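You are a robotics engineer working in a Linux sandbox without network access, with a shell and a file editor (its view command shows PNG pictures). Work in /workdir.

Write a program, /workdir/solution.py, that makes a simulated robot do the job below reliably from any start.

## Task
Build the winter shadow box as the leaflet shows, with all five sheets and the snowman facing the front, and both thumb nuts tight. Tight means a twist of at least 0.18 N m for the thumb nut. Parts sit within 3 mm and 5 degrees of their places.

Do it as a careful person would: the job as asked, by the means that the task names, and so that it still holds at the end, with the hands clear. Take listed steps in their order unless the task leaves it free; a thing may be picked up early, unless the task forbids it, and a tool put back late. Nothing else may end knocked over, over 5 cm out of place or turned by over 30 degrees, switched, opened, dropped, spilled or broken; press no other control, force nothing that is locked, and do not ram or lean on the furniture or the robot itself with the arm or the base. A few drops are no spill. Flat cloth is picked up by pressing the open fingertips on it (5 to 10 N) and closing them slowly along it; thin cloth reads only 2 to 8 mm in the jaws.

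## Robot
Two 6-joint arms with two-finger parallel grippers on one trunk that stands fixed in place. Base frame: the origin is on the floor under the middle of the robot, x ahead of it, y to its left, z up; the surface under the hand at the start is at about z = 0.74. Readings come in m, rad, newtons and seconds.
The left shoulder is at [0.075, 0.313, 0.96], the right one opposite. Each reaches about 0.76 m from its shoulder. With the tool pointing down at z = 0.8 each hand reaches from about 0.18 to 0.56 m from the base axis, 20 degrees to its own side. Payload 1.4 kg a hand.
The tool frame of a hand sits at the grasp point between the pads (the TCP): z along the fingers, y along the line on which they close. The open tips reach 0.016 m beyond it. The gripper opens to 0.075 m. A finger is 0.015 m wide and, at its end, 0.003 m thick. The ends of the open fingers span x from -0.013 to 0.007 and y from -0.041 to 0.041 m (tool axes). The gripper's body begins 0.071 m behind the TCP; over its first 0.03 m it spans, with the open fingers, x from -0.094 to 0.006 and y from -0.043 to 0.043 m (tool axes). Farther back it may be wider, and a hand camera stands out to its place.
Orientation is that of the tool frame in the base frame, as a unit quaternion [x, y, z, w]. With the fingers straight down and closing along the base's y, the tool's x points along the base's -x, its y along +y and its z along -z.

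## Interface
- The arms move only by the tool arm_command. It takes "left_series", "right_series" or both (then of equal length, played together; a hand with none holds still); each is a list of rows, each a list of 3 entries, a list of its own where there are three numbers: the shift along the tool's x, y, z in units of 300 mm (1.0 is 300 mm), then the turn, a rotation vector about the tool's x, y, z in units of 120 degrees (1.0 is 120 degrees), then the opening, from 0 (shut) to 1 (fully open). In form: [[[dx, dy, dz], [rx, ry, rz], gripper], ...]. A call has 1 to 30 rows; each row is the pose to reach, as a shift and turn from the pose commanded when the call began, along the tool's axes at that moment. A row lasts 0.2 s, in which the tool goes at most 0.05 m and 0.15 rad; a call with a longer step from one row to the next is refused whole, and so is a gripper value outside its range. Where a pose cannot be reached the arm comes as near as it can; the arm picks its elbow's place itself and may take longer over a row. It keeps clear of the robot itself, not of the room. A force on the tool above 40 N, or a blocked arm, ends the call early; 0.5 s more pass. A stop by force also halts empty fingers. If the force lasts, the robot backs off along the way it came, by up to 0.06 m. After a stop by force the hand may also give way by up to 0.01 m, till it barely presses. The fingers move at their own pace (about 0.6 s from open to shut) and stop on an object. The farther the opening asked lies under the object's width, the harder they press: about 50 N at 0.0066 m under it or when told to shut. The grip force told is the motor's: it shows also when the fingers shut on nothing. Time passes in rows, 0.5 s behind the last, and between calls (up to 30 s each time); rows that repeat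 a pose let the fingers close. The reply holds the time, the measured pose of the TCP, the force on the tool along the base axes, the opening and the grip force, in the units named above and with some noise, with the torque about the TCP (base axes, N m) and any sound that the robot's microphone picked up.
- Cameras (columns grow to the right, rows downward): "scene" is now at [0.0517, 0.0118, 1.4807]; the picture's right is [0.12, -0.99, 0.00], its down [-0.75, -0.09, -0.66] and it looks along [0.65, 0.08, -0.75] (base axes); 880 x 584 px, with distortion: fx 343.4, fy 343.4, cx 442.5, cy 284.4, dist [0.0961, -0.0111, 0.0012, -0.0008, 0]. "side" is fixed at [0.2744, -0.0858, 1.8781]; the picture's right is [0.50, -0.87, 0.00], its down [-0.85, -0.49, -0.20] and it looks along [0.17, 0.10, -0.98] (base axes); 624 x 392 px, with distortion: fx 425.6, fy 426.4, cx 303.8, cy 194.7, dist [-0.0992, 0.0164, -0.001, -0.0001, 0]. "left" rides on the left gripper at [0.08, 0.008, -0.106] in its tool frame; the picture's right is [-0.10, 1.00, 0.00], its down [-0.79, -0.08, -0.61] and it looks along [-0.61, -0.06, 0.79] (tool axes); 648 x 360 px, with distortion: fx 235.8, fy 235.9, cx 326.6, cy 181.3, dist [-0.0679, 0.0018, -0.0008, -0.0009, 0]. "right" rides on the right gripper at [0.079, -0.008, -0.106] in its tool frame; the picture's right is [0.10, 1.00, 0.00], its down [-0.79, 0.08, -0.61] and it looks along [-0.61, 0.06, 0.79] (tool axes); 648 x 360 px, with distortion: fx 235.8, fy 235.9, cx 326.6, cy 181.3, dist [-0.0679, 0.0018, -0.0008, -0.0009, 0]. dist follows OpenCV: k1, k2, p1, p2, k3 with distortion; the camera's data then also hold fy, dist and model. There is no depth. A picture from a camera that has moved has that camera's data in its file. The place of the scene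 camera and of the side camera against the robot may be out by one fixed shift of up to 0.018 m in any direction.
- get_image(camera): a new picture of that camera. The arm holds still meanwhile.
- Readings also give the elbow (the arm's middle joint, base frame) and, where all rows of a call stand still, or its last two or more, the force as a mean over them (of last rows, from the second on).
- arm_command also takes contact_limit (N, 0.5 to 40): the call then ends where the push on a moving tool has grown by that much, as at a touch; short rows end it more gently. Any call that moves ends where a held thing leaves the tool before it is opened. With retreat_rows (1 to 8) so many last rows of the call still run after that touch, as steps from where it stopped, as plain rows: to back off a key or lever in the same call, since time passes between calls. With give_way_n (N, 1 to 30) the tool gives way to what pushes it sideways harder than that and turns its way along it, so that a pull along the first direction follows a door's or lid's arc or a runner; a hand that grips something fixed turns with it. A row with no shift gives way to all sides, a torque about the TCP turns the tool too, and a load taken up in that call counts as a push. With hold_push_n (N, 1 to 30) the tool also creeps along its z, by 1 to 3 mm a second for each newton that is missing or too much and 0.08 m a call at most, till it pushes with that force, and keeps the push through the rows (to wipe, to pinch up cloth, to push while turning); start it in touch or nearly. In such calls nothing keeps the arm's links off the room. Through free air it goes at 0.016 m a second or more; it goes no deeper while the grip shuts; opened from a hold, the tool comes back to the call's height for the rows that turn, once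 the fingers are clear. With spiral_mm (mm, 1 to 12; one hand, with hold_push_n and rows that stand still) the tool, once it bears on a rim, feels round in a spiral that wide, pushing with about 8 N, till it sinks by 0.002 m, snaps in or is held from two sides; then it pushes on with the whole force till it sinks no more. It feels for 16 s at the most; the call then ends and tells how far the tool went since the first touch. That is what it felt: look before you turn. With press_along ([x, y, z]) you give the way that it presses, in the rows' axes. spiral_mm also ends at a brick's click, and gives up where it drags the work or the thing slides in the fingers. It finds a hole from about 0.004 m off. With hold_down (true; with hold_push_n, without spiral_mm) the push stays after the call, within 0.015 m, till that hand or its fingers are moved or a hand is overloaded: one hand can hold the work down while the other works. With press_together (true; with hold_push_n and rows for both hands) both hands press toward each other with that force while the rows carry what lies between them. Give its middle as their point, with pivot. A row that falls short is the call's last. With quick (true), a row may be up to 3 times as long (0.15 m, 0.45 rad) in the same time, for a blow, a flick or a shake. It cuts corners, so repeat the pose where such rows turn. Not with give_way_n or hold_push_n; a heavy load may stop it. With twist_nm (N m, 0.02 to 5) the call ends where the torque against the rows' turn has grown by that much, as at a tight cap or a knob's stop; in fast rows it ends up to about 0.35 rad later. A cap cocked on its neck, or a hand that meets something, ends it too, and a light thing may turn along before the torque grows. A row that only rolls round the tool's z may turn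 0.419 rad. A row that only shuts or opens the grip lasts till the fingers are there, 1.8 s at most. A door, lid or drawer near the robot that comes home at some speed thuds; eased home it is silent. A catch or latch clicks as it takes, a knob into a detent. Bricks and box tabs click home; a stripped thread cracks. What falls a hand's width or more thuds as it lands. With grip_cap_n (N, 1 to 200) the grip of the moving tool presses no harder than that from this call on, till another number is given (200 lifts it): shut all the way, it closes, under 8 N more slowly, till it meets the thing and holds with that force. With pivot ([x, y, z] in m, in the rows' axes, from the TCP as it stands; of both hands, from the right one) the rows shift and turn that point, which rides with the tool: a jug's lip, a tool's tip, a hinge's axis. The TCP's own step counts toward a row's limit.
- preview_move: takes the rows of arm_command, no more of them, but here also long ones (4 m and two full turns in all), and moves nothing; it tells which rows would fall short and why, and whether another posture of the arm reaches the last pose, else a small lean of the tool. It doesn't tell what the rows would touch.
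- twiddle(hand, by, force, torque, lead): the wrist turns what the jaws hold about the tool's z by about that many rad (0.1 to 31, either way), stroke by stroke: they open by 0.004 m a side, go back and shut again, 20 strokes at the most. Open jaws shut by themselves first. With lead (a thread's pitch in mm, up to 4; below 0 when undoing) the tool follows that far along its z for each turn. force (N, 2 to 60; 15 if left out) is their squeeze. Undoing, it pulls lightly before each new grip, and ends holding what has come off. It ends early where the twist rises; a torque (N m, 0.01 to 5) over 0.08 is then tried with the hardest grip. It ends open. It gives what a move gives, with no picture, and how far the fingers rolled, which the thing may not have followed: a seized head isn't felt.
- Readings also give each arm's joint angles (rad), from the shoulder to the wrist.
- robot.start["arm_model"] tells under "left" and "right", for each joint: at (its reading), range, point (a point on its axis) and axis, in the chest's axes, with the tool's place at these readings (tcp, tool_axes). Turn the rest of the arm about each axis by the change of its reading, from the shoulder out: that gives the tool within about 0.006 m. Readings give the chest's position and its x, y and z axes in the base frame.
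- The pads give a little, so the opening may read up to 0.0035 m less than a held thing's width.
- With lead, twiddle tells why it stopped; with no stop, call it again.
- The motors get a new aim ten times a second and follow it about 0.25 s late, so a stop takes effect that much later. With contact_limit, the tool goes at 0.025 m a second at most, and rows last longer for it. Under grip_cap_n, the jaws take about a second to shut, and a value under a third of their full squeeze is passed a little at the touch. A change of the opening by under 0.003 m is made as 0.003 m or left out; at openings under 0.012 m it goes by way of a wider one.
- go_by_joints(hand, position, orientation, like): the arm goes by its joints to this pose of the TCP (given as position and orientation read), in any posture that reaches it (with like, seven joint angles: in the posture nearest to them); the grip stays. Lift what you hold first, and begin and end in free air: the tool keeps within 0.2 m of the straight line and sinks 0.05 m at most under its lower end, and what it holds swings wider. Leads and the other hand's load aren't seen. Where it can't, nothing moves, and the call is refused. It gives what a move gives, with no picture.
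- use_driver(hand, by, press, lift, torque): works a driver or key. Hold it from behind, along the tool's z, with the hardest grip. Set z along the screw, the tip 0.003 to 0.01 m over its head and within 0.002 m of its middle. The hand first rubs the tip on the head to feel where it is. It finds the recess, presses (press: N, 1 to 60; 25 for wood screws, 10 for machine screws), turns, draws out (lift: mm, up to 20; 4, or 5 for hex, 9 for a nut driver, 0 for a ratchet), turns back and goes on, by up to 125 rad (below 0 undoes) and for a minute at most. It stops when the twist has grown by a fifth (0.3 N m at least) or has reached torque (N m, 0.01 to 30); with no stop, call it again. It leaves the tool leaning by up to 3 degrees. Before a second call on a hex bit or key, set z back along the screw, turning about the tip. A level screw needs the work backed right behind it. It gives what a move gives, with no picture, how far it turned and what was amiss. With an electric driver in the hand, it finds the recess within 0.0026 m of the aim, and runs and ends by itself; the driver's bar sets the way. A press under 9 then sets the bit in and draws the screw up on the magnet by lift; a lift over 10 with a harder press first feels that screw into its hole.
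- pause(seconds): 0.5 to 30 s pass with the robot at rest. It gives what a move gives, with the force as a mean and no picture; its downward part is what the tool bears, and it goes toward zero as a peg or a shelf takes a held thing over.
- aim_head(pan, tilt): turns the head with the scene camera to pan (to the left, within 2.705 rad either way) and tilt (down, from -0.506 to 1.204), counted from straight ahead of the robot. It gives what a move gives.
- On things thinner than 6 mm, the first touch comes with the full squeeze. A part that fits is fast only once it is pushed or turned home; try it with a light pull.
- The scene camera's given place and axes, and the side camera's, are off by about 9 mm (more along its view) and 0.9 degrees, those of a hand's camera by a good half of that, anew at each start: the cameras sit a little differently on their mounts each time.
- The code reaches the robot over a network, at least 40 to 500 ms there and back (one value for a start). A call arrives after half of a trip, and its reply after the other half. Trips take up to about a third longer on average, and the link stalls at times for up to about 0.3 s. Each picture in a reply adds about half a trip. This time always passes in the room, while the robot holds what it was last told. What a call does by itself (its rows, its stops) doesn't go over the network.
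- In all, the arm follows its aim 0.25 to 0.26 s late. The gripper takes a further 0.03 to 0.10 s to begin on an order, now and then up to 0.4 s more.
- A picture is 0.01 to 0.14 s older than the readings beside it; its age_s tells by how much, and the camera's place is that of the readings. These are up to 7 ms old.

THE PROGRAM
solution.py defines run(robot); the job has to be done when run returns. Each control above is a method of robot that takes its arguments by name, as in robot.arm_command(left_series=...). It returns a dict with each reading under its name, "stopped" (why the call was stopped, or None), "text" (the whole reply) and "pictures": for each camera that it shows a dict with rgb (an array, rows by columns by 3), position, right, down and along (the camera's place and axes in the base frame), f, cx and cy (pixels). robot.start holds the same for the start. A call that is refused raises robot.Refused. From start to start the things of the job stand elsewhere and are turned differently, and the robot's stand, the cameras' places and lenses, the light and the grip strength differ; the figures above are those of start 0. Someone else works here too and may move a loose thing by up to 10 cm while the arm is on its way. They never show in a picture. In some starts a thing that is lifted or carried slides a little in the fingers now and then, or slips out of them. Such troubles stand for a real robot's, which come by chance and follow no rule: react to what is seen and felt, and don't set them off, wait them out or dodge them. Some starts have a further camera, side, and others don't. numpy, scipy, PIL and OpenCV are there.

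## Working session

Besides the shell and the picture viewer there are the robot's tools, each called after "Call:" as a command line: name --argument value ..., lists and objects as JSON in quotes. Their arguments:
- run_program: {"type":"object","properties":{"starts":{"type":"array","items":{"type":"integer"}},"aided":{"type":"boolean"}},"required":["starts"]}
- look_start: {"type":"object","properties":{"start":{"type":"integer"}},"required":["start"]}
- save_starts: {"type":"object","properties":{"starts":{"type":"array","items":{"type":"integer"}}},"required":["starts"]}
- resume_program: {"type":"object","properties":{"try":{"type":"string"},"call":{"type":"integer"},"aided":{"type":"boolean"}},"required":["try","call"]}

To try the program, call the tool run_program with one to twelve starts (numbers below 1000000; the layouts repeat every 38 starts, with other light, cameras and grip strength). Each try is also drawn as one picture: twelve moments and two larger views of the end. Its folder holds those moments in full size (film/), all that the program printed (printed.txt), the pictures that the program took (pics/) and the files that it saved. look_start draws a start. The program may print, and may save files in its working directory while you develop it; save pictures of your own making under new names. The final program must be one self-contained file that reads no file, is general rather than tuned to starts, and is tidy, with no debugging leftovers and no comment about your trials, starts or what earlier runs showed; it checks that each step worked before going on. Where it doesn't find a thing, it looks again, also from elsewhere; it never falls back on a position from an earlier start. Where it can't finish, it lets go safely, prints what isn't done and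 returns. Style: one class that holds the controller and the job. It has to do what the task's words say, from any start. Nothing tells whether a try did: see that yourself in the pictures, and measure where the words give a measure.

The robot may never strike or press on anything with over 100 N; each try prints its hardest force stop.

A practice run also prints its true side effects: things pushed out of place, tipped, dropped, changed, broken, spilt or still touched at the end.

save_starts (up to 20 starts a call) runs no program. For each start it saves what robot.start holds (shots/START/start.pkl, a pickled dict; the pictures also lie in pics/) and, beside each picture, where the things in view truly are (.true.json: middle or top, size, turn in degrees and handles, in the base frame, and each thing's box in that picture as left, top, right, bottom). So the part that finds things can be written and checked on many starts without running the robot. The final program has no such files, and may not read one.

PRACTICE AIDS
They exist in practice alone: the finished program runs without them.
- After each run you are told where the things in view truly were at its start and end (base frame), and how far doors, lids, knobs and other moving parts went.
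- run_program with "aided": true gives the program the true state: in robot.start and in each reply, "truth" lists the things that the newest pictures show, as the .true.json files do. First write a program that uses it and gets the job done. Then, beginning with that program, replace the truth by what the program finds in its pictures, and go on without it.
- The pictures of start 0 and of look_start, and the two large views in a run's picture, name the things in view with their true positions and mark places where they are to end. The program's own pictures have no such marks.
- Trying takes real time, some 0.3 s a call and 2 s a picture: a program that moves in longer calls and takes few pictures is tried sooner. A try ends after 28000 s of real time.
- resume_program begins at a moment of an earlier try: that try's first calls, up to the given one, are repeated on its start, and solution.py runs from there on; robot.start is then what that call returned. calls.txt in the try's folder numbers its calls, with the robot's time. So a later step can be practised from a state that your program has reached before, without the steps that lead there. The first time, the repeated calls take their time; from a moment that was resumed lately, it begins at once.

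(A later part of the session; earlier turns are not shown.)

```bash
cd /workdir && sed -i 's/\btrials\b/rests/g; s/\btrial\b/rest/g' src/i_handle.py && grep -n "rests\b" src/i_handle.py && python3 mk.py final && grep -n "^ *$" solution.py | wc -l && grep -n -B3 -A3 "looking$" solution.py | head -20
```

```text
201:        rests = [SimpleNamespace(**{**vars(plan), "goal": spot}) for spot in spots]
202:        rest = max(rests, key=lambda rest: self.room_at(
331
978-            self.play_out({hand: [back, back, (back + 2 * there) / 3, there, there]})
979-            bias += 0.6 * way * np.clip(q + change - self.joints(hand), -0.005, 0.005)
980-        return False
981:    # ------------------------------------------------------------ looking
982-
983-    def mark_robot(self, view):
984-        view.covered[:] = 0
```

Call:
run_program --starts '[300,301,302,303]'

```text
start 300: the program ran to its end; ended at 1436 s after 673 calls; force stops 0; side effects: none; picture: runs/057_start300/film.png
truly, at the start (base frame, m): night sky sheet middle [0.532, 0.223, 0.799], turned -90.0 degrees; village sheet middle [0.667, 0.223, 0.799], turned -90.0 degrees; fir wood sheet middle [0.487, 0.223, 0.799], turned -90.0 degrees; snowdrift sheet middle [0.622, 0.223, 0.799], turned -90.0 degrees; front arch sheet middle [0.577, 0.223, 0.799], turned -90.0 degrees; shadow box roof middle [0.635, -0.24, 0.764], turned -90.0 degrees; wooden snowman figure middle [0.399, -0.265, 0.752], turned 89.0 degrees; wooden fir figure middle [0.577, -0.422, 0.752], turned -157.0 degrees; thumb nut middle [0.522, -0.152, 0.755], turned 90.0 degrees; thumb nut middle [0.47, -0.19, 0.755], turned 162.0 degrees
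truly, at the end (base frame, m): night sky sheet middle [0.619, -0.012, 0.811], turned -90.0 degrees; village sheet middle [0.599, -0.013, 0.811], turned -90.0 degrees; fir wood sheet middle [0.579, -0.012, 0.811], turned -90.0 degrees; snowdrift sheet middle [0.559, -0.012, 0.811], turned -90.0 degrees; front arch sheet middle [0.539, -0.012, 0.811], turned -90.0 degrees; shadow box roof middle [0.579, -0.012, 0.877], turned -90.0 degrees; wooden snowman figure middle [0.504, 0.028, 0.79], turned -90.0 degrees; wooden fir figure middle [0.504, -0.057, 0.791], turned 108.0 degrees; thumb nut middle [0.579, -0.091, 0.877], turned 127.0 degrees; thumb nut middle [0.579, 0.066, 0.877], turned 165.0 degrees
The shadow box is built and both nuts are tight.

start 301: the program ran to its end; ended at 1226 s after 605 calls; force stops 0; side effects: none; picture: runs/057_start301/film.png
truly, at the start (base frame, m): night sky sheet middle [0.532, 0.223, 0.799], turned -90.0 degrees; village sheet middle [0.667, 0.223, 0.799], turned -90.0 degrees; fir wood sheet middle [0.487, 0.223, 0.799], turned -90.0 degrees; snowdrift sheet middle [0.622, 0.223, 0.799], turned -90.0 degrees; front arch sheet middle [0.577, 0.223, 0.799], turned -90.0 degrees; shadow box roof middle [0.636, -0.322, 0.764], turned -100.0 degrees; wooden snowman figure middle [0.507, -0.37, 0.778], turned -56.0 degrees; wooden fir figure middle [0.532, -0.214, 0.779], turned 106.0 degrees; thumb nut middle [0.522, -0.152, 0.755], turned 90.0 degrees; thumb nut middle [0.474, -0.261, 0.755], turned 172.0 degrees
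truly, at the end (base frame, m): night sky sheet middle [0.622, -0.012, 0.811], turned -90.0 degrees; village sheet middle [0.602, -0.012, 0.811], turned -90.0 degrees; fir wood sheet middle [0.582, -0.013, 0.811], turned -90.0 degrees; snowdrift sheet middle [0.562, -0.012, 0.811], turned -90.0 degrees; front arch sheet middle [0.542, -0.012, 0.811], turned -90.0 degrees; shadow box roof middle [0.582, -0.012, 0.877], turned -90.0 degrees; wooden snowman figure middle [0.508, 0.028, 0.79], turned -89.0 degrees; wooden fir figure middle [0.507, -0.057, 0.791], turned 170.0 degrees; thumb nut middle [0.582, -0.091, 0.877], turned 130.0 degrees; thumb nut middle [0.582, 0.066, 0.877], turned 144.0 degrees
The shadow box is built and both nuts are tight.

start 302: the program ran to its end; ended at 1425 s after 717 calls; force stops 0; side effects: none; picture: runs/057_start302/film.png
truly, at the start (base frame, m): night sky sheet middle [0.532, 0.173, 0.799], turned -90.0 degrees; village sheet middle [0.667, 0.173, 0.799], turned -90.0 degrees; fir wood sheet middle [0.487, 0.173, 0.799], turned -90.0 degrees; snowdrift sheet middle [0.622, 0.173, 0.799], turned -90.0 degrees; front arch sheet middle [0.577, 0.173, 0.799], turned -90.0 degrees; shadow box roof middle [0.635, -0.29, 0.764], turned -90.0 degrees; wooden snowman figure middle [0.469, -0.215, 0.778], turned -103.0 degrees; wooden fir figure middle [0.569, -0.42, 0.779], turned -35.0 degrees; thumb nut middle [0.522, -0.202, 0.755], turned 90.0 degrees; thumb nut middle [0.481, -0.31, 0.755], turned -97.0 degrees
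truly, at the end (base frame, m): night sky sheet middle [0.617, -0.062, 0.811], turned -90.0 degrees; village sheet middle [0.598, -0.062, 0.811], turned -90.0 degrees; fir wood sheet middle [0.577, -0.063, 0.811], turned -90.0 degrees; snowdrift sheet middle [0.557, -0.063, 0.811], turned -90.0 degrees; front arch sheet middle [0.538, -0.062, 0.811], turned -90.0 degrees; shadow box roof middle [0.577, -0.063, 0.877], turned -90.0 degrees; wooden snowman figure middle [0.503, -0.023, 0.79], turned -88.0 degrees; wooden fir figure middle [0.503, -0.108, 0.791], turned 54.0 degrees; thumb nut middle [0.578, -0.141, 0.877], turned 126.0 degrees; thumb nut middle [0.578, 0.016, 0.877], turned -40.0 degrees
The shadow box is built and both nuts are tight.

start 303: the program ran to its end; ended at 1359 s after 691 calls; force stops 0; side effects: none; picture: runs/057_start303/film.png
truly, at the start (base frame, m): night sky sheet middle [0.532, 0.223, 0.799], turned -90.0 degrees; village sheet middle [0.667, 0.223, 0.799], turned -90.0 degrees; fir wood sheet middle [0.487, 0.223, 0.799], turned -90.0 degrees; snowdrift sheet middle [0.622, 0.223, 0.799], turned -90.0 degrees; front arch sheet middle [0.577, 0.223, 0.799], turned -90.0 degrees; shadow box roof middle [0.635, -0.24, 0.764], turned -90.0 degrees; wooden snowman figure middle [0.39, -0.06, 0.752], turned -86.0 degrees; wooden fir figure middle [0.5, -0.287, 0.779], turned -162.0 degrees; thumb nut middle [0.533, -0.133, 0.755], turned -105.0 degrees; thumb nut middle [0.497, -0.24, 0.755], turned 108.0 degrees; shadow box frame middle [0.563, -0.012, 0.815], turned -90.0 degrees; shadow box board middle [0.577, -0.012, 0.751], turned -90.0 degrees
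truly, at the end (base frame, m): night sky sheet middle [0.618, -0.011, 0.811], turned -90.0 degrees; village sheet middle [0.598, -0.011, 0.811], turned -90.0 degrees; fir wood sheet middle [0.579, -0.011, 0.811], turned -90.0 degrees; snowdrift sheet middle [0.559, -0.011, 0.811], turned -91.0 degrees; front arch sheet middle [0.539, -0.011, 0.811], turned -91.0 degrees; shadow box roof middle [0.578, -0.011, 0.877], turned -90.0 degrees; wooden snowman figure middle [0.504, 0.031, 0.79], turned -91.0 degrees; wooden fir figure middle [0.504, -0.055, 0.791], turned -67.0 degrees; thumb nut middle [0.578, -0.089, 0.877], turned -43.0 degrees; thumb nut middle [0.579, 0.068, 0.877], turned 98.0 degrees
The shadow box is built and both nuts are tight.
```

View /workdir/runs/057_start300/film.png

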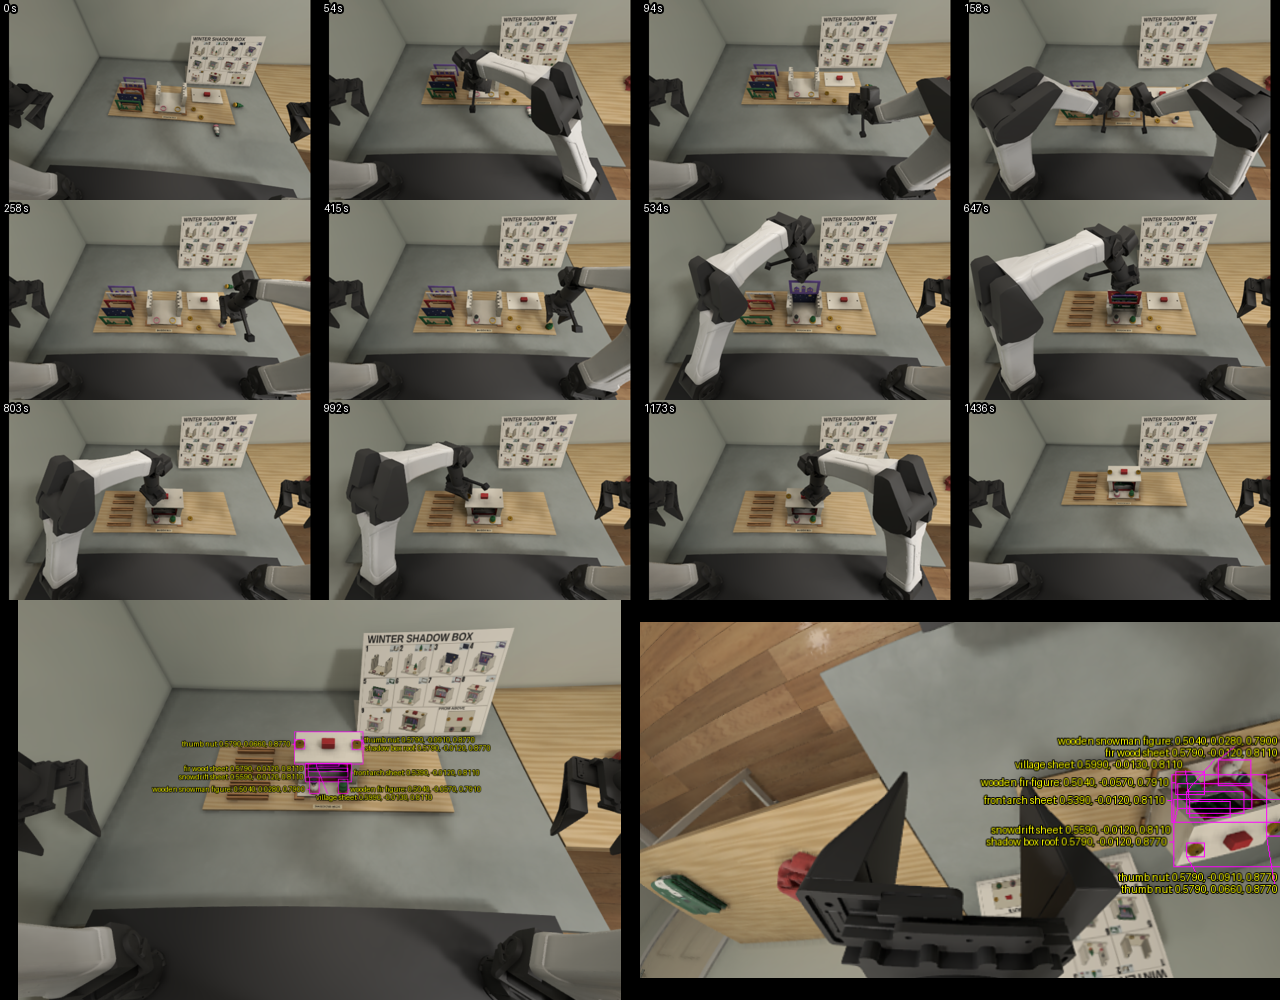

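```bash
cd /workdir && cp solution.py final_v1.py && cat runs/057_start30*/printed.txt; ls runs/057_start300; du -sh runs; df -h . | tail -1
```

```text
The shadow box is built and both nuts are tight.
The shadow box is built and both nuts are tight.
The shadow box is built and both nuts are tight.
The shadow box is built and both nuts are tight.
calls.txt
film
film.png
pics
printed.txt
solution.py
7.5G	runs
/dev/vda        252G   12G   70G  15% /
```

```bash
cd /workdir && sed -i '1s/^/\n/' src/f_look.py && head -3 src/f_look.py && python3 mk.py b2.py 052_start223 244 && cat lg && cat dev.py | head -60
```

```text
    # ------------------------------------------------------------ looking

#!/bin/bash
grep -v "^  \|Traceback\|run_path" runs/$1/log.txt | sed 's/DBG d2 [0-9]* //g; s/DBG //g'


import pickle, base64, traceback, time, zlib
np.set_printoptions(precision=1, suppress=True, linewidth=200, legacy='1.25')
TRUE = {"snowman": "snowman", "fir": "fir figure", "roof": "roof", "first nut": "nut", "second nut": "nut"}
def dbg_angles(T): return 'yaw %.0f pitch %.0f' % (wrap(heading(T, 1) - math.pi / 2) / DEG, math.atan2(-T[2, 0], -T[2, 2]) / DEG)
class Counted:
    def __init__(s, robot, n=0): s.r, s.n, s.start, s.Refused, s.truth = robot, n, robot.start, robot.Refused, robot.start.get('truth', [])
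    def __getattr__(s, k):
        def call(**kw):
            r = getattr(s.r, k)(**kw)
            s.n += 1
            if k == 'get_image': s.truth = r.get('truth', [])
            return r
        return call
class Dev(ShadowBoxBuilder):
    views = []; log = []
    def snap(self, camera):
        v = super().snap(camera); print(f'[{self.robot.n} p{len(Dev.views)}]', end=' ')
        Dev.views.append((camera, cv2.imencode('.png', v.rgb)[1], {k: x for k, x in vars(v).items() if k not in ('rgb', 'soft', 'covered')}, self.robot.truth, pickle.dumps(self.pack())))
        return v
    def send(self, series, **o):
        r = super().send(series, **o)
        for h in series: Dev.log.append((h, inverse(h, self.arms[h].sent), self.arms[h].q, self.reading[h + '_ft_force'], self.reading[h + '_ft_torque']))
        return r
    def pack(self): return {k: v for k, v in vars(self).items() if k != 'robot'}
    def mark(self, tag):
        print(f'\n=== {tag} call {self.robot.n} clock {self.reading["clock"]} cpu {time.process_time():.0f}')
        pickle.dump(self.pack(), open(f'state_{self.robot.n}.pkl', 'wb'))
    def dbg_error(self, name, T=None):
        """truth minus estimate (mm), both taken against the box; then yaw and tilt"""
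        T = self.where(name) if T is None else T
        ts = [t for t in self.robot.truth if TRUE.get(name, name + ' sheet') in t['name']]
        if not ts: return ''
        for f in self.robot.truth:
            if 'box frame' in f['name']: self.gauge = pose((*f['centre'][:2], .74), rz((f['yaw'] + 90) * DEG))
        if not hasattr(self, 'gauge') or np.shape(self.gauge) != (4, 4): return ''
        T = inv(self.box) @ T; c = apply(T, (0, 0, ts[0]['size'][2] / 2)); G = inv(self.gauge)
        t = min(ts, key=lambda t: np.linalg.norm(c - apply(G, t['centre'])))
        return f"TRUE {(apply(G, t['centre']) - c) * 1000} yaw {wrap((t['yaw'] - 90) * DEG + heading(G)) / DEG:.0f} vs {heading(T) / DEG:.1f} tilt {t['tilt']} vs {math.acos(min(1, T[2, 2])) / DEG:.0f}"
def run(robot):
    import sys
    out = sys.stdout; sys.stdout = open('log.txt', 'w', buffering=1)
    b = Dev.__new__(Dev)
    if STATE: vars(b).update(pickle.loads(zlib.decompress(base64.b64decode(STATE)))); b.robot = Counted(robot, CALL)
    else: b.__init__(Counted(robot))
    try: body(b)
    except Exception: print(traceback.format_exc())
    finally:
        b.mark('end'); pickle.dump((Dev.views, Dev.log), open('rec.pkl', 'wb')); sys.stdout.close(); sys.stdout = out
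        lines = open('log.txt').read().splitlines()
        print('\n'.join(l[:110] for l in lines if any(k in l for k in ('Starting over', 'failed:', 'Not done', 'is built', '=== end', 'thing left', 'passed its limit', 'was blocked')))[-900:])
```

Call:
resume_program --try "052_start223" --call 244 --aided true

```text
start 223: the program ran to its end; ended at 661 s after 31 calls; force stops 0; side effects: none; picture: runs/058_start223/film.png
truly, at the start (base frame, m): night sky sheet middle [0.482, 0.323, 0.799], turned -90.0 degrees; village sheet middle [0.617, 0.323, 0.799], turned -90.0 degrees; fir wood sheet middle [0.437, 0.323, 0.799], turned -90.0 degrees; snowdrift sheet middle [0.572, 0.323, 0.799], turned -90.0 degrees; front arch sheet middle [0.527, 0.323, 0.799], turned -90.0 degrees; shadow box roof middle [0.57, -0.251, 0.764], turned -60.0 degrees; wooden snowman figure middle [0.382, -0.071, 0.769], turned 69.0 degrees; wooden fir figure middle [0.419, -0.18, 0.779], turned -67.0 degrees; thumb nut middle [0.472, -0.052, 0.755], turned 90.0 degrees; thumb nut middle [0.435, -0.129, 0.755], turned 67.0 degrees; shadow box frame middle [0.513, 0.088, 0.815], turned -90.0 degrees; shadow box board middle [0.527, 0.088, 0.751], turned -90.0 degrees
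truly, at the end (base frame, m): night sky sheet middle [0.442, 0.088, 0.811], turned -90.0 degrees; village sheet middle [0.423, 0.088, 0.811], turned -90.0 degrees; fir wood sheet middle [0.403, 0.087, 0.811], turned -90.0 degrees; snowdrift sheet middle [0.442, 0.322, 0.799], turned -90.0 degrees; front arch sheet middle [0.397, 0.322, 0.799], turned -90.0 degrees; shadow box roof middle [0.446, -0.251, 0.764], turned -59.0 degrees; wooden snowman figure middle [0.328, 0.128, 0.79], turned -90.0 degrees; wooden fir figure middle [0.328, 0.042, 0.791], turned 22.0 degrees; thumb nut middle [0.344, -0.053, 0.755], turned 90.0 degrees; thumb nut middle [0.308, -0.13, 0.755], turned 68.0 degrees; shadow box frame middle [0.382, 0.088, 0.815], turned -90.0 degrees; shadow box board middle [0.397, 0.088, 0.751], turned -90.0 degrees
=== end call 275 clock 660.3 cpu 7
```

```bash
cd /workdir && ./lg 058_start223 | grep -v sight | cut -c1-200; python3 mk.py b1.py
```

```text
shows night sky 0.65 46 [36.7 34.7 19.8] TRUE [-4.4 -6.3  2.7] yaw -180 vs 0.0 tilt 0 vs 3
shows night sky 0.57 46 [37.7 36.5 31.2] TRUE [-4.3 -5.9  2.7] yaw -180 vs 0.2 tilt 0 vs 3
sits night sky [ 1.5  5.9 -2.6] TRUE [-4.3 -5.9  2.7] yaw -180 vs 0.2 tilt 0 vs 3
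RES night sky False
shows village 0.73 51 [100.  100.   96.4] TRUE [-2.   1.2  0.6] yaw -180 vs -0.0 tilt 0 vs 0
shows village 0.5 30 [ 9.7 23.2 26.7] TRUE [-1.6  1.2  0.9] yaw -180 vs -0.1 tilt 0 vs 0
shows village 0.56 113 [0. 0. 0.] TRUE [ -63.  -277.5   10.2] yaw -180 vs 0.0 tilt 0 vs 0
shows village 0.64 109 [0. 0. 0.] TRUE [  70.7 -205.8   14. ] yaw -180 vs -0.2 tilt 0 vs 1
shows village 0.77 123 [0. 0. 0.] TRUE [ 109.7 -234.5   11.1] yaw -180 vs -0.1 tilt 0 vs 5
RES the village sheet stands neither in the rails nor in its slot
shows fir wood 0.95 82 [100. 100. 100.] TRUE [ 0.4 -1.  -0.5] yaw -180 vs 0.1 tilt 0 vs 0
shows fir wood 0.98 82 [100. 100. 100.] TRUE [ 0.4 -1.2 -0.5] yaw -180 vs 0.1 tilt 0 vs 0
sits fir wood [1.  0.2 0.6] TRUE [ 0.4 -1.2 -0.5] yaw -180 vs 0.1 tilt 0 vs 0
RES fir wood True
shows snowdrift 0.88 105 [98.2 92.1 77. ] TRUE [ 0.6 -1.4 -1.5] yaw -180 vs 0.1 tilt 0 vs 0
shows snowdrift 0.9 130 [100.   96.5  95.5] TRUE [ 0.3 -1.7 -1.3] yaw -180 vs 0.1 tilt 0 vs 0
sits snowdrift [ 59.7 235.6 -10.7] TRUE [ 0.3 -1.7 -1.3] yaw -180 vs 0.1 tilt 0 vs 0
RES snowdrift False
shows front arch 0.75 125 [100.   72.8 100. ] TRUE [ -1.3 -13.5   1.4] yaw -180 vs 0.0 tilt 0 vs 4
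shows front arch 0.65 127 [100.   87.7  97.5] TRUE [ -1.  -12.5   2.3] yaw -180 vs 0.3 tilt 0 vs 4
sits front arch [ 32.4 246.5 -14.2] TRUE [ -1.  -12.5   2.3] yaw -180 vs 0.3 tilt 0 vs 4
RES front arch False

=== end call 275 clock 660.3 cpu 7
```

Call:
run_program --starts '[224,225,226,227,228,229,230,231,232,233,234,235]' --aided true

```text
start 224: the program ran to its end; ended at 1527 s after 679 calls; force stops 0; side effects: none; picture: runs/059_start224/film.png
truly, at the start (base frame, m): night sky sheet middle [0.532, 0.223, 0.799], turned -90.0 degrees; village sheet middle [0.667, 0.223, 0.799], turned -90.0 degrees; fir wood sheet middle [0.487, 0.223, 0.799], turned -90.0 degrees; snowdrift sheet middle [0.622, 0.223, 0.799], turned -90.0 degrees; front arch sheet middle [0.577, 0.223, 0.799], turned -90.0 degrees; shadow box roof middle [0.635, -0.24, 0.764], turned -90.0 degrees; wooden snowman figure middle [0.399, -0.265, 0.752], turned 89.0 degrees; wooden fir figure middle [0.577, -0.422, 0.752], turned -157.0 degrees; thumb nut middle [0.522, -0.152, 0.755], turned 90.0 degrees; thumb nut middle [0.47, -0.19, 0.755], turned 162.0 degrees
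truly, at the end (base frame, m): night sky sheet middle [0.614, -0.014, 0.811], turned -90.0 degrees; village sheet middle [0.594, -0.014, 0.811], turned -91.0 degrees; fir wood sheet middle [0.575, -0.013, 0.811], turned -90.0 degrees; snowdrift sheet middle [0.555, -0.013, 0.811], turned -91.0 degrees; front arch sheet middle [0.535, -0.013, 0.811], turned -90.0 degrees; shadow box roof middle [0.574, -0.013, 0.877], turned -90.0 degrees; wooden snowman figure middle [0.5, 0.027, 0.79], turned -90.0 degrees; wooden fir figure middle [0.5, -0.057, 0.791], turned 89.0 degrees; thumb nut middle [0.574, -0.091, 0.877], turned 113.0 degrees; thumb nut middle [0.575, 0.066, 0.877], turned 173.0 degrees
The shadow box is built and both nuts are tight.
=== end call 679 clock 1526.7 cpu 92

start 225: the program ran to its end; ended at 1241 s after 586 calls; force stops 0; side effects: none; picture: runs/059_start225/film.png
truly, at the start (base frame, m): night sky sheet middle [0.532, 0.223, 0.799], turned -90.0 degrees; village sheet middle [0.667, 0.223, 0.799], turned -90.0 degrees; fir wood sheet middle [0.487, 0.223, 0.799], turned -90.0 degrees; snowdrift sheet middle [0.622, 0.223, 0.799], turned -90.0 degrees; front arch sheet middle [0.577, 0.223, 0.799], turned -90.0 degrees; shadow box roof middle [0.636, -0.322, 0.764], turned -100.0 degrees; wooden snowman figure middle [0.507, -0.37, 0.778], turned -56.0 degrees; wooden fir figure middle [0.532, -0.214, 0.779], turned 106.0 degrees; thumb nut middle [0.522, -0.152, 0.755], turned 90.0 degrees; thumb nut middle [0.474, -0.261, 0.755], turned 172.0 degrees
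truly, at the end (base frame, m): night sky sheet middle [0.616, -0.014, 0.811], turned -90.0 degrees; village sheet middle [0.596, -0.014, 0.811], turned -90.0 degrees; fir wood sheet middle [0.577, -0.014, 0.811], turned -90.0 degrees; snowdrift sheet middle [0.557, -0.014, 0.811], turned -90.0 degrees; front arch sheet middle [0.537, -0.014, 0.811], turned -90.0 degrees; shadow box roof middle [0.576, -0.014, 0.877], turned -90.0 degrees; wooden snowman figure middle [0.502, 0.027, 0.79], turned -89.0 degrees; wooden fir figure middle [0.502, -0.058, 0.791], turned -166.0 degrees; thumb nut middle [0.577, -0.092, 0.877], turned 140.0 degrees; thumb nut middle [0.577, 0.065, 0.877], turned 145.0 degrees
The shadow box is built and both nuts are tight.
=== end call 586 clock 1241.1 cpu 68

start 226: the program ran to its end; ended at 1514 s after 731 calls; force stops 0; side effects: none; picture: runs/059_start226/film.png
truly, at the start (base frame, m): night sky sheet middle [0.532, 0.173, 0.799], turned -90.0 degrees; village sheet middle [0.667, 0.173, 0.799], turned -90.0 degrees; fir wood sheet middle [0.487, 0.173, 0.799], turned -90.0 degrees; snowdrift sheet middle [0.622, 0.173, 0.799], turned -90.0 degrees; front arch sheet middle [0.577, 0.173, 0.799], turned -90.0 degrees; shadow box roof middle [0.635, -0.29, 0.764], turned -90.0 degrees; wooden snowman figure middle [0.469, -0.215, 0.778], turned -103.0 degrees; wooden fir figure middle [0.569, -0.42, 0.779], turned -35.0 degrees; thumb nut middle [0.522, -0.202, 0.755], turned 90.0 degrees; thumb nut middle [0.481, -0.31, 0.755], turned -97.0 degrees
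truly, at the end (base frame, m): night sky sheet middle [0.621, -0.061, 0.811], turned -90.0 degrees; village sheet middle [0.601, -0.061, 0.811], turned -90.0 degrees; fir wood sheet middle [0.581, -0.061, 0.811], turned -90.0 degrees; snowdrift sheet middle [0.561, -0.061, 0.811], turned -90.0 degrees; front arch sheet middle [0.541, -0.061, 0.811], turned -90.0 degrees; shadow box roof middle [0.581, -0.061, 0.877], turned -90.0 degrees; wooden snowman figure middle [0.507, -0.021, 0.79], turned -89.0 degrees; wooden fir figure middle [0.507, -0.106, 0.791], turned 50.0 degrees; thumb nut middle [0.581, -0.14, 0.877], turned 170.0 degrees; thumb nut middle [0.582, 0.017, 0.877], turned -35.0 degrees
Starting over: no hand can turn the first nut
Starting over: no hand can turn the first nut
DBG stop stopped in row 14 (right hand): the held thing left the tool; the commanded pose is now the measured 
Starting over: the second nut has slipped out of the fingers
The shadow box is built and both nuts are tight.
=== end call 731 clock 1514.1 cpu 71

start 227: the program ran to its end; ended at 1401 s after 657 calls; force stops 0; side effects: none; picture: runs/059_start227/film.png
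truly, at the start (base frame, m): night sky sheet middle [0.532, 0.223, 0.799], turned -90.0 degrees; village sheet middle [0.667, 0.223, 0.799], turned -90.0 degrees; fir wood sheet middle [0.487, 0.223, 0.799], turned -90.0 degrees; snowdrift sheet middle [0.622, 0.223, 0.799], turned -90.0 degrees; front arch sheet middle [0.577, 0.223, 0.799], turned -90.0 degrees; shadow box roof middle [0.635, -0.24, 0.764], turned -90.0 degrees; wooden snowman figure middle [0.39, -0.06, 0.752], turned -86.0 degrees; wooden fir figure middle [0.5, -0.287, 0.779], turned -162.0 degrees; thumb nut middle [0.533, -0.133, 0.755], turned -105.0 degrees; thumb nut middle [0.497, -0.24, 0.755], turned 108.0 degrees
truly, at the end (base frame, m): night sky sheet middle [0.616, -0.01, 0.811], turned -90.0 degrees; village sheet middle [0.596, -0.01, 0.811], turned -90.0 degrees; fir wood sheet middle [0.577, -0.009, 0.811], turned -90.0 degrees; snowdrift sheet middle [0.557, -0.009, 0.811], turned -90.0 degrees; front arch sheet middle [0.537, -0.009, 0.811], turned -90.0 degrees; shadow box roof middle [0.576, -0.01, 0.877], turned -90.0 degrees; wooden snowman figure middle [0.503, 0.031, 0.79], turned -90.0 degrees; wooden fir figure middle [0.502, -0.054, 0.791], turned -59.0 degrees; thumb nut middle [0.577, 0.069, 0.877], turned -18.0 degrees; thumb nut middle [0.576, -0.088, 0.877], turned 76.0 degrees
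The shadow box is built and both nuts are tight.
=== end call 657 clock 1400.9 cpu 97

start 228: the program ran to its end; ended at 1405 s after 659 calls; force stops 0; side effects: none; picture: runs/059_start228/film.png
truly, at the start (base frame, m): night sky sheet middle [0.532, 0.273, 0.799], turned -90.0 degrees; village sheet middle [0.667, 0.273, 0.799], turned -90.0 degrees; fir wood sheet middle [0.487, 0.273, 0.799], turned -90.0 degrees; snowdrift sheet middle [0.622, 0.273, 0.799], turned -90.0 degrees; front arch sheet middle [0.577, 0.273, 0.799], turned -90.0 degrees; shadow box roof middle [0.635, -0.19, 0.764], turned -90.0 degrees; wooden snowman figure middle [0.534, -0.317, 0.778], turned -35.0 degrees; wooden fir figure middle [0.481, -0.225, 0.779], turned 16.0 degrees; thumb nut middle [0.517, -0.089, 0.755], turned -142.0 degrees; thumb nut middle [0.473, -0.147, 0.755], turned -92.0 degrees; shadow box frame middle [0.563, 0.038, 0.815], turned -90.0 degrees; shadow box board middle [0.577, 0.038, 0.751], turned -90.0 degrees
truly, at the end (base frame, m): night sky sheet middle [0.617, 0.038, 0.811], turned -90.0 degrees; village sheet middle [0.597, 0.038, 0.811], turned -90.0 degrees; fir wood sheet middle [0.578, 0.038, 0.811], turned -90.0 degrees; snowdrift sheet middle [0.557, 0.039, 0.811], turned -90.0 degrees; front arch sheet middle [0.538, 0.039, 0.811], turned -90.0 degrees; shadow box roof middle [0.577, 0.038, 0.877], turned -90.0 degrees; wooden snowman figure middle [0.503, 0.079, 0.79], turned -90.0 degrees; wooden fir figure middle [0.503, -0.006, 0.791], turned 88.0 degrees; thumb nut middle [0.578, 0.117, 0.877], turned -78.0 degrees; thumb nut middle [0.577, -0.04, 0.877], turned -107.0 degrees
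The shadow box is built and both nuts are tight.
=== end call 659 clock 1405.3 cpu 94

start 229: the program ran to its end; ended at 1291 s after 613 calls; force stops 0; side effects: none; picture: runs/059_start229/film.png
truly, at the start (base frame, m): night sky sheet middle [0.532, 0.273, 0.799], turned -90.0 degrees; village sheet middle [0.667, 0.273, 0.799], turned -90.0 degrees; fir wood sheet middle [0.487, 0.273, 0.799], turned -90.0 degrees; snowdrift sheet middle [0.622, 0.273, 0.799], turned -90.0 degrees; front arch sheet middle [0.577, 0.273, 0.799], turned -90.0 degrees; shadow box roof middle [0.612, -0.258, 0.764], turned -79.0 degrees; wooden snowman figure middle [0.432, -0.219, 0.769], turned -166.0 degrees; wooden fir figure middle [0.491, -0.248, 0.779], turned 21.0 degrees; thumb nut middle [0.522, -0.102, 0.755], turned 90.0 degrees; thumb nut middle [0.487, -0.162, 0.755], turned 90.0 degrees
truly, at the end (base frame, m): night sky sheet middle [0.62, 0.038, 0.811], turned -90.0 degrees; village sheet middle [0.599, 0.039, 0.811], turned -90.0 degrees; fir wood sheet middle [0.579, 0.039, 0.811], turned -90.0 degrees; snowdrift sheet middle [0.559, 0.039, 0.811], turned -90.0 degrees; front arch sheet middle [0.54, 0.039, 0.811], turned -90.0 degrees; shadow box roof middle [0.579, 0.039, 0.877], turned -90.0 degrees; wooden snowman figure middle [0.506, 0.079, 0.79], turned -90.0 degrees; wooden fir figure middle [0.505, -0.006, 0.791], turned 101.0 degrees; thumb nut middle [0.58, 0.117, 0.877], turned -161.0 degrees; thumb nut middle [0.579, -0.04, 0.877], turned 68.0 degrees
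The shadow box is built and both nuts are tight.
=== end call 613 clock 1291.3 cpu 74

start 230: the program ran to its end; ended at 1240 s after 580 calls; force stops 0; side effects: none; picture: runs/059_start230/film.png
truly, at the start (base frame, m): night sky sheet middle [0.482, 0.223, 0.799], turned -90.0 degrees; village sheet middle [0.617, 0.223, 0.799], turned -90.0 degrees; fir wood sheet middle [0.437, 0.223, 0.799], turned -90.0 degrees; snowdrift sheet middle [0.572, 0.223, 0.799], turned -90.0 degrees; front arch sheet middle [0.527, 0.223, 0.799], turned -90.0 degrees; shadow box roof middle [0.61, -0.267, 0.764], turned 77.0 degrees; wooden snowman figure middle [0.413, -0.155, 0.778], turned 6.0 degrees; wooden fir figure middle [0.486, -0.223, 0.779], turned -143.0 degrees; thumb nut middle [0.472, -0.152, 0.755], turned 90.0 degrees; thumb nut middle [0.437, -0.212, 0.755], turned 90.0 degrees; shadow box frame middle [0.513, -0.012, 0.815], turned -90.0 degrees; shadow box board middle [0.527, -0.012, 0.751], turned -90.0 degrees
truly, at the end (base frame, m): night sky sheet middle [0.571, -0.01, 0.811], turned -90.0 degrees; village sheet middle [0.551, -0.01, 0.811], turned -89.0 degrees; fir wood sheet middle [0.532, -0.011, 0.811], turned -89.0 degrees; snowdrift sheet middle [0.512, -0.011, 0.811], turned -89.0 degrees; front arch sheet middle [0.491, -0.011, 0.811], turned -89.0 degrees; shadow box roof middle [0.531, -0.011, 0.877], turned 90.0 degrees; wooden snowman figure middle [0.457, 0.028, 0.79], turned -90.0 degrees; wooden fir figure middle [0.457, -0.057, 0.791], turned -50.0 degrees; thumb nut middle [0.532, -0.089, 0.877], turned 138.0 degrees; thumb nut middle [0.531, 0.068, 0.877], turned 71.0 degrees
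The shadow box is built and both nuts are tight.
=== end call 580 clock 1240.3 cpu 68

start 231: the program ran to its end; ended at 1429 s after 718 calls; force stops 1, the hardest at 40 N; side effects: none; picture: runs/059_start231/film.png
truly, at the start (base frame, m): night sky sheet middle [0.482, 0.173, 0.799], turned -90.0 degrees; village sheet middle [0.617, 0.173, 0.799], turned -90.0 degrees; fir wood sheet middle [0.437, 0.173, 0.799], turned -90.0 degrees; snowdrift sheet middle [0.572, 0.173, 0.799], turned -90.0 degrees; front arch sheet middle [0.527, 0.173, 0.799], turned -90.0 degrees; shadow box roof middle [0.611, -0.306, 0.764], turned -70.0 degrees; wooden snowman figure middle [0.383, -0.14, 0.769], turned -10.0 degrees; wooden fir figure middle [0.401, -0.191, 0.779], turned 107.0 degrees; thumb nut middle [0.472, -0.202, 0.755], turned 90.0 degrees; thumb nut middle [0.437, -0.262, 0.755], turned 90.0 degrees; shadow box frame middle [0.513, -0.062, 0.815], turned -90.0 degrees; shadow box board middle [0.527, -0.062, 0.751], turned -90.0 degrees
truly, at the end (base frame, m): night sky sheet middle [0.565, -0.063, 0.811], turned -90.0 degrees; village sheet middle [0.545, -0.063, 0.811], turned -90.0 degrees; fir wood sheet middle [0.525, -0.063, 0.811], turned -90.0 degrees; snowdrift sheet middle [0.505, -0.063, 0.811], turned -90.0 degrees; front arch sheet middle [0.485, -0.063, 0.811], turned -90.0 degrees; shadow box roof middle [0.526, -0.062, 0.877], turned -89.0 degrees; wooden snowman figure middle [0.451, -0.022, 0.79], turned -90.0 degrees; wooden fir figure middle [0.451, -0.108, 0.791], turned -180.0 degrees; thumb nut middle [0.526, -0.141, 0.877], turned 128.0 degrees; thumb nut middle [0.526, 0.016, 0.877], turned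 69.0 degrees
DBG stop stopped in row 3 (right hand): the force on the tool passed its limit at 40 N (the readings are from 
The shadow box is built and both nuts are tight.
=== end call 718 clock 1429.1 cpu 76

start 232: the program ran to its end; ended at 1379 s after 730 calls; force stops 0; side effects: none; picture: runs/059_start232/film.png
truly, at the start (base frame, m): night sky sheet middle [0.482, 0.273, 0.799], turned -90.0 degrees; village sheet middle [0.617, 0.273, 0.799], turned -90.0 degrees; fir wood sheet middle [0.437, 0.273, 0.799], turned -90.0 degrees; snowdrift sheet middle [0.572, 0.273, 0.799], turned -90.0 degrees; front arch sheet middle [0.527, 0.273, 0.799], turned -90.0 degrees; shadow box roof middle [0.585, -0.19, 0.764], turned -90.0 degrees; wooden snowman figure middle [0.397, -0.335, 0.769], turned -84.0 degrees; wooden fir figure middle [0.4, -0.231, 0.779], turned -87.0 degrees; thumb nut middle [0.472, -0.102, 0.755], turned 90.0 degrees; thumb nut middle [0.437, -0.162, 0.755], turned 90.0 degrees
truly, at the end (base frame, m): night sky sheet middle [0.571, 0.037, 0.811], turned -91.0 degrees; village sheet middle [0.551, 0.037, 0.811], turned -91.0 degrees; fir wood sheet middle [0.531, 0.037, 0.811], turned -91.0 degrees; snowdrift sheet middle [0.511, 0.037, 0.811], turned -91.0 degrees; front arch sheet middle [0.491, 0.038, 0.811], turned -91.0 degrees; shadow box roof middle [0.53, 0.037, 0.877], turned -91.0 degrees; wooden snowman figure middle [0.457, 0.077, 0.79], turned -90.0 degrees; wooden fir figure middle [0.456, -0.007, 0.791], turned -11.0 degrees; thumb nut middle [0.532, 0.115, 0.877], turned -159.0 degrees; thumb nut middle [0.53, -0.042, 0.877], turned 72.0 degrees
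The shadow box is built and both nuts are tight.
=== end call 730 clock 1379.4 cpu 72

start 233: the program ran to its end; ended at 1413 s after 662 calls; force stops 0; side effects: none; picture: runs/059_start233/film.png
truly, at the start (base frame, m): night sky sheet middle [0.482, 0.223, 0.799], turned -90.0 degrees; village sheet middle [0.617, 0.223, 0.799], turned -90.0 degrees; fir wood sheet middle [0.437, 0.223, 0.799], turned -90.0 degrees; snowdrift sheet middle [0.572, 0.223, 0.799], turned -90.0 degrees; front arch sheet middle [0.527, 0.223, 0.799], turned -90.0 degrees; shadow box roof middle [0.579, -0.275, 0.764], turned 104.0 degrees; wooden snowman figure middle [0.414, -0.297, 0.778], turned -19.0 degrees; wooden fir figure middle [0.382, -0.376, 0.77], turned -101.0 degrees; thumb nut middle [0.472, -0.152, 0.755], turned 90.0 degrees; thumb nut middle [0.426, -0.224, 0.755], turned 132.0 degrees
truly, at the end (base frame, m): night sky sheet middle [0.568, -0.013, 0.811], turned -90.0 degrees; village sheet middle [0.548, -0.013, 0.811], turned -90.0 degrees; fir wood sheet middle [0.529, -0.013, 0.811], turned -90.0 degrees; snowdrift sheet middle [0.509, -0.012, 0.811], turned -90.0 degrees; front arch sheet middle [0.489, -0.014, 0.811], turned -90.0 degrees; shadow box roof middle [0.528, -0.014, 0.877], turned 90.0 degrees; wooden snowman figure middle [0.454, 0.026, 0.79], turned -90.0 degrees; wooden fir figure middle [0.454, -0.059, 0.791], turned -28.0 degrees; thumb nut middle [0.529, -0.091, 0.877], turned 128.0 degrees; thumb nut middle [0.529, 0.066, 0.877], turned 133.0 degrees
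The shadow box is built and both nuts are tight.
=== end call 662 clock 1412.8 cpu 72

start 234: the program ran to its end; ended at 1260 s after 614 calls; force stops 0; side effects: none; picture: runs/059_start234/film.png
truly, at the start (base frame, m): night sky sheet middle [0.532, 0.223, 0.799], turned -90.0 degrees; village sheet middle [0.667, 0.223, 0.799], turned -90.0 degrees; fir wood sheet middle [0.487, 0.223, 0.799], turned -90.0 degrees; snowdrift sheet middle [0.622, 0.223, 0.799], turned -90.0 degrees; front arch sheet middle [0.577, 0.223, 0.799], turned -90.0 degrees; shadow box roof middle [0.64, -0.292, 0.764], turned -141.0 degrees; wooden snowman figure middle [0.467, -0.295, 0.778], turned -11.0 degrees; wooden fir figure middle [0.462, -0.138, 0.779], turned 173.0 degrees; thumb nut middle [0.522, -0.152, 0.755], turned 90.0 degrees; thumb nut middle [0.471, -0.188, 0.755], turned -13.0 degrees
truly, at the end (base frame, m): night sky sheet middle [0.617, -0.009, 0.811], turned -90.0 degrees; village sheet middle [0.597, -0.009, 0.811], turned -90.0 degrees; fir wood sheet middle [0.577, -0.008, 0.811], turned -90.0 degrees; snowdrift sheet middle [0.557, -0.009, 0.811], turned -90.0 degrees; front arch sheet middle [0.537, -0.009, 0.811], turned -90.0 degrees; shadow box roof middle [0.578, -0.008, 0.877], turned -90.0 degrees; wooden snowman figure middle [0.502, 0.03, 0.79], turned -90.0 degrees; wooden fir figure middle [0.503, -0.054, 0.791], turned 169.0 degrees; thumb nut middle [0.578, -0.087, 0.877], turned 49.0 degrees; thumb nut middle [0.577, 0.07, 0.877], turned -10.0 degrees
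The shadow box is built and both nuts are tight.
=== end call 614 clock 1259.8 cpu 73

start 235: the program ran to its end; ended at 1345 s after 634 calls; force stops 0; side effects: none; picture: runs/059_start235/film.png
truly, at the start (base frame, m): night sky sheet middle [0.482, 0.373, 0.799], turned -90.0 degrees; village sheet middle [0.617, 0.373, 0.799], turned -90.0 degrees; fir wood sheet middle [0.437, 0.373, 0.799], turned -90.0 degrees; snowdrift sheet middle [0.572, 0.373, 0.799], turned -90.0 degrees; front arch sheet middle [0.527, 0.373, 0.799], turned -90.0 degrees; shadow box roof middle [0.585, -0.09, 0.764], turned -90.0 degrees; wooden snowman figure middle [0.512, -0.275, 0.752], turned -4.0 degrees; wooden fir figure middle [0.448, -0.278, 0.752], turned -51.0 degrees; thumb nut middle [0.463, -0.017, 0.755], turned 16.0 degrees; thumb nut middle [0.42, -0.093, 0.755], turned -96.0 degrees; shadow box frame middle [0.513, 0.138, 0.815], turned -90.0 degrees; shadow box board middle [0.527, 0.138, 0.751], turned -90.0 degrees
truly, at the end (base frame, m): night sky sheet middle [0.566, 0.138, 0.811], turned -90.0 degrees; village sheet middle [0.546, 0.138, 0.811], turned -90.0 degrees; fir wood sheet middle [0.526, 0.139, 0.811], turned -90.0 degrees; snowdrift sheet middle [0.506, 0.138, 0.811], turned -90.0 degrees; front arch sheet middle [0.486, 0.138, 0.811], turned -90.0 degrees; shadow box roof middle [0.527, 0.137, 0.877], turned -90.0 degrees; wooden snowman figure middle [0.452, 0.178, 0.79], turned -88.0 degrees; wooden fir figure middle [0.452, 0.093, 0.791], turned -9.0 degrees; thumb nut middle [0.526, 0.06, 0.877], turned 16.0 degrees; thumb nut middle [0.527, 0.217, 0.877], turned -74.0 degrees; shadow box frame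 middle [0.507, 0.138, 0.815], turned -90.0 degrees
The shadow box is built and both nuts are tight.
=== end call 634 clock 1344.7 cpu 72
```

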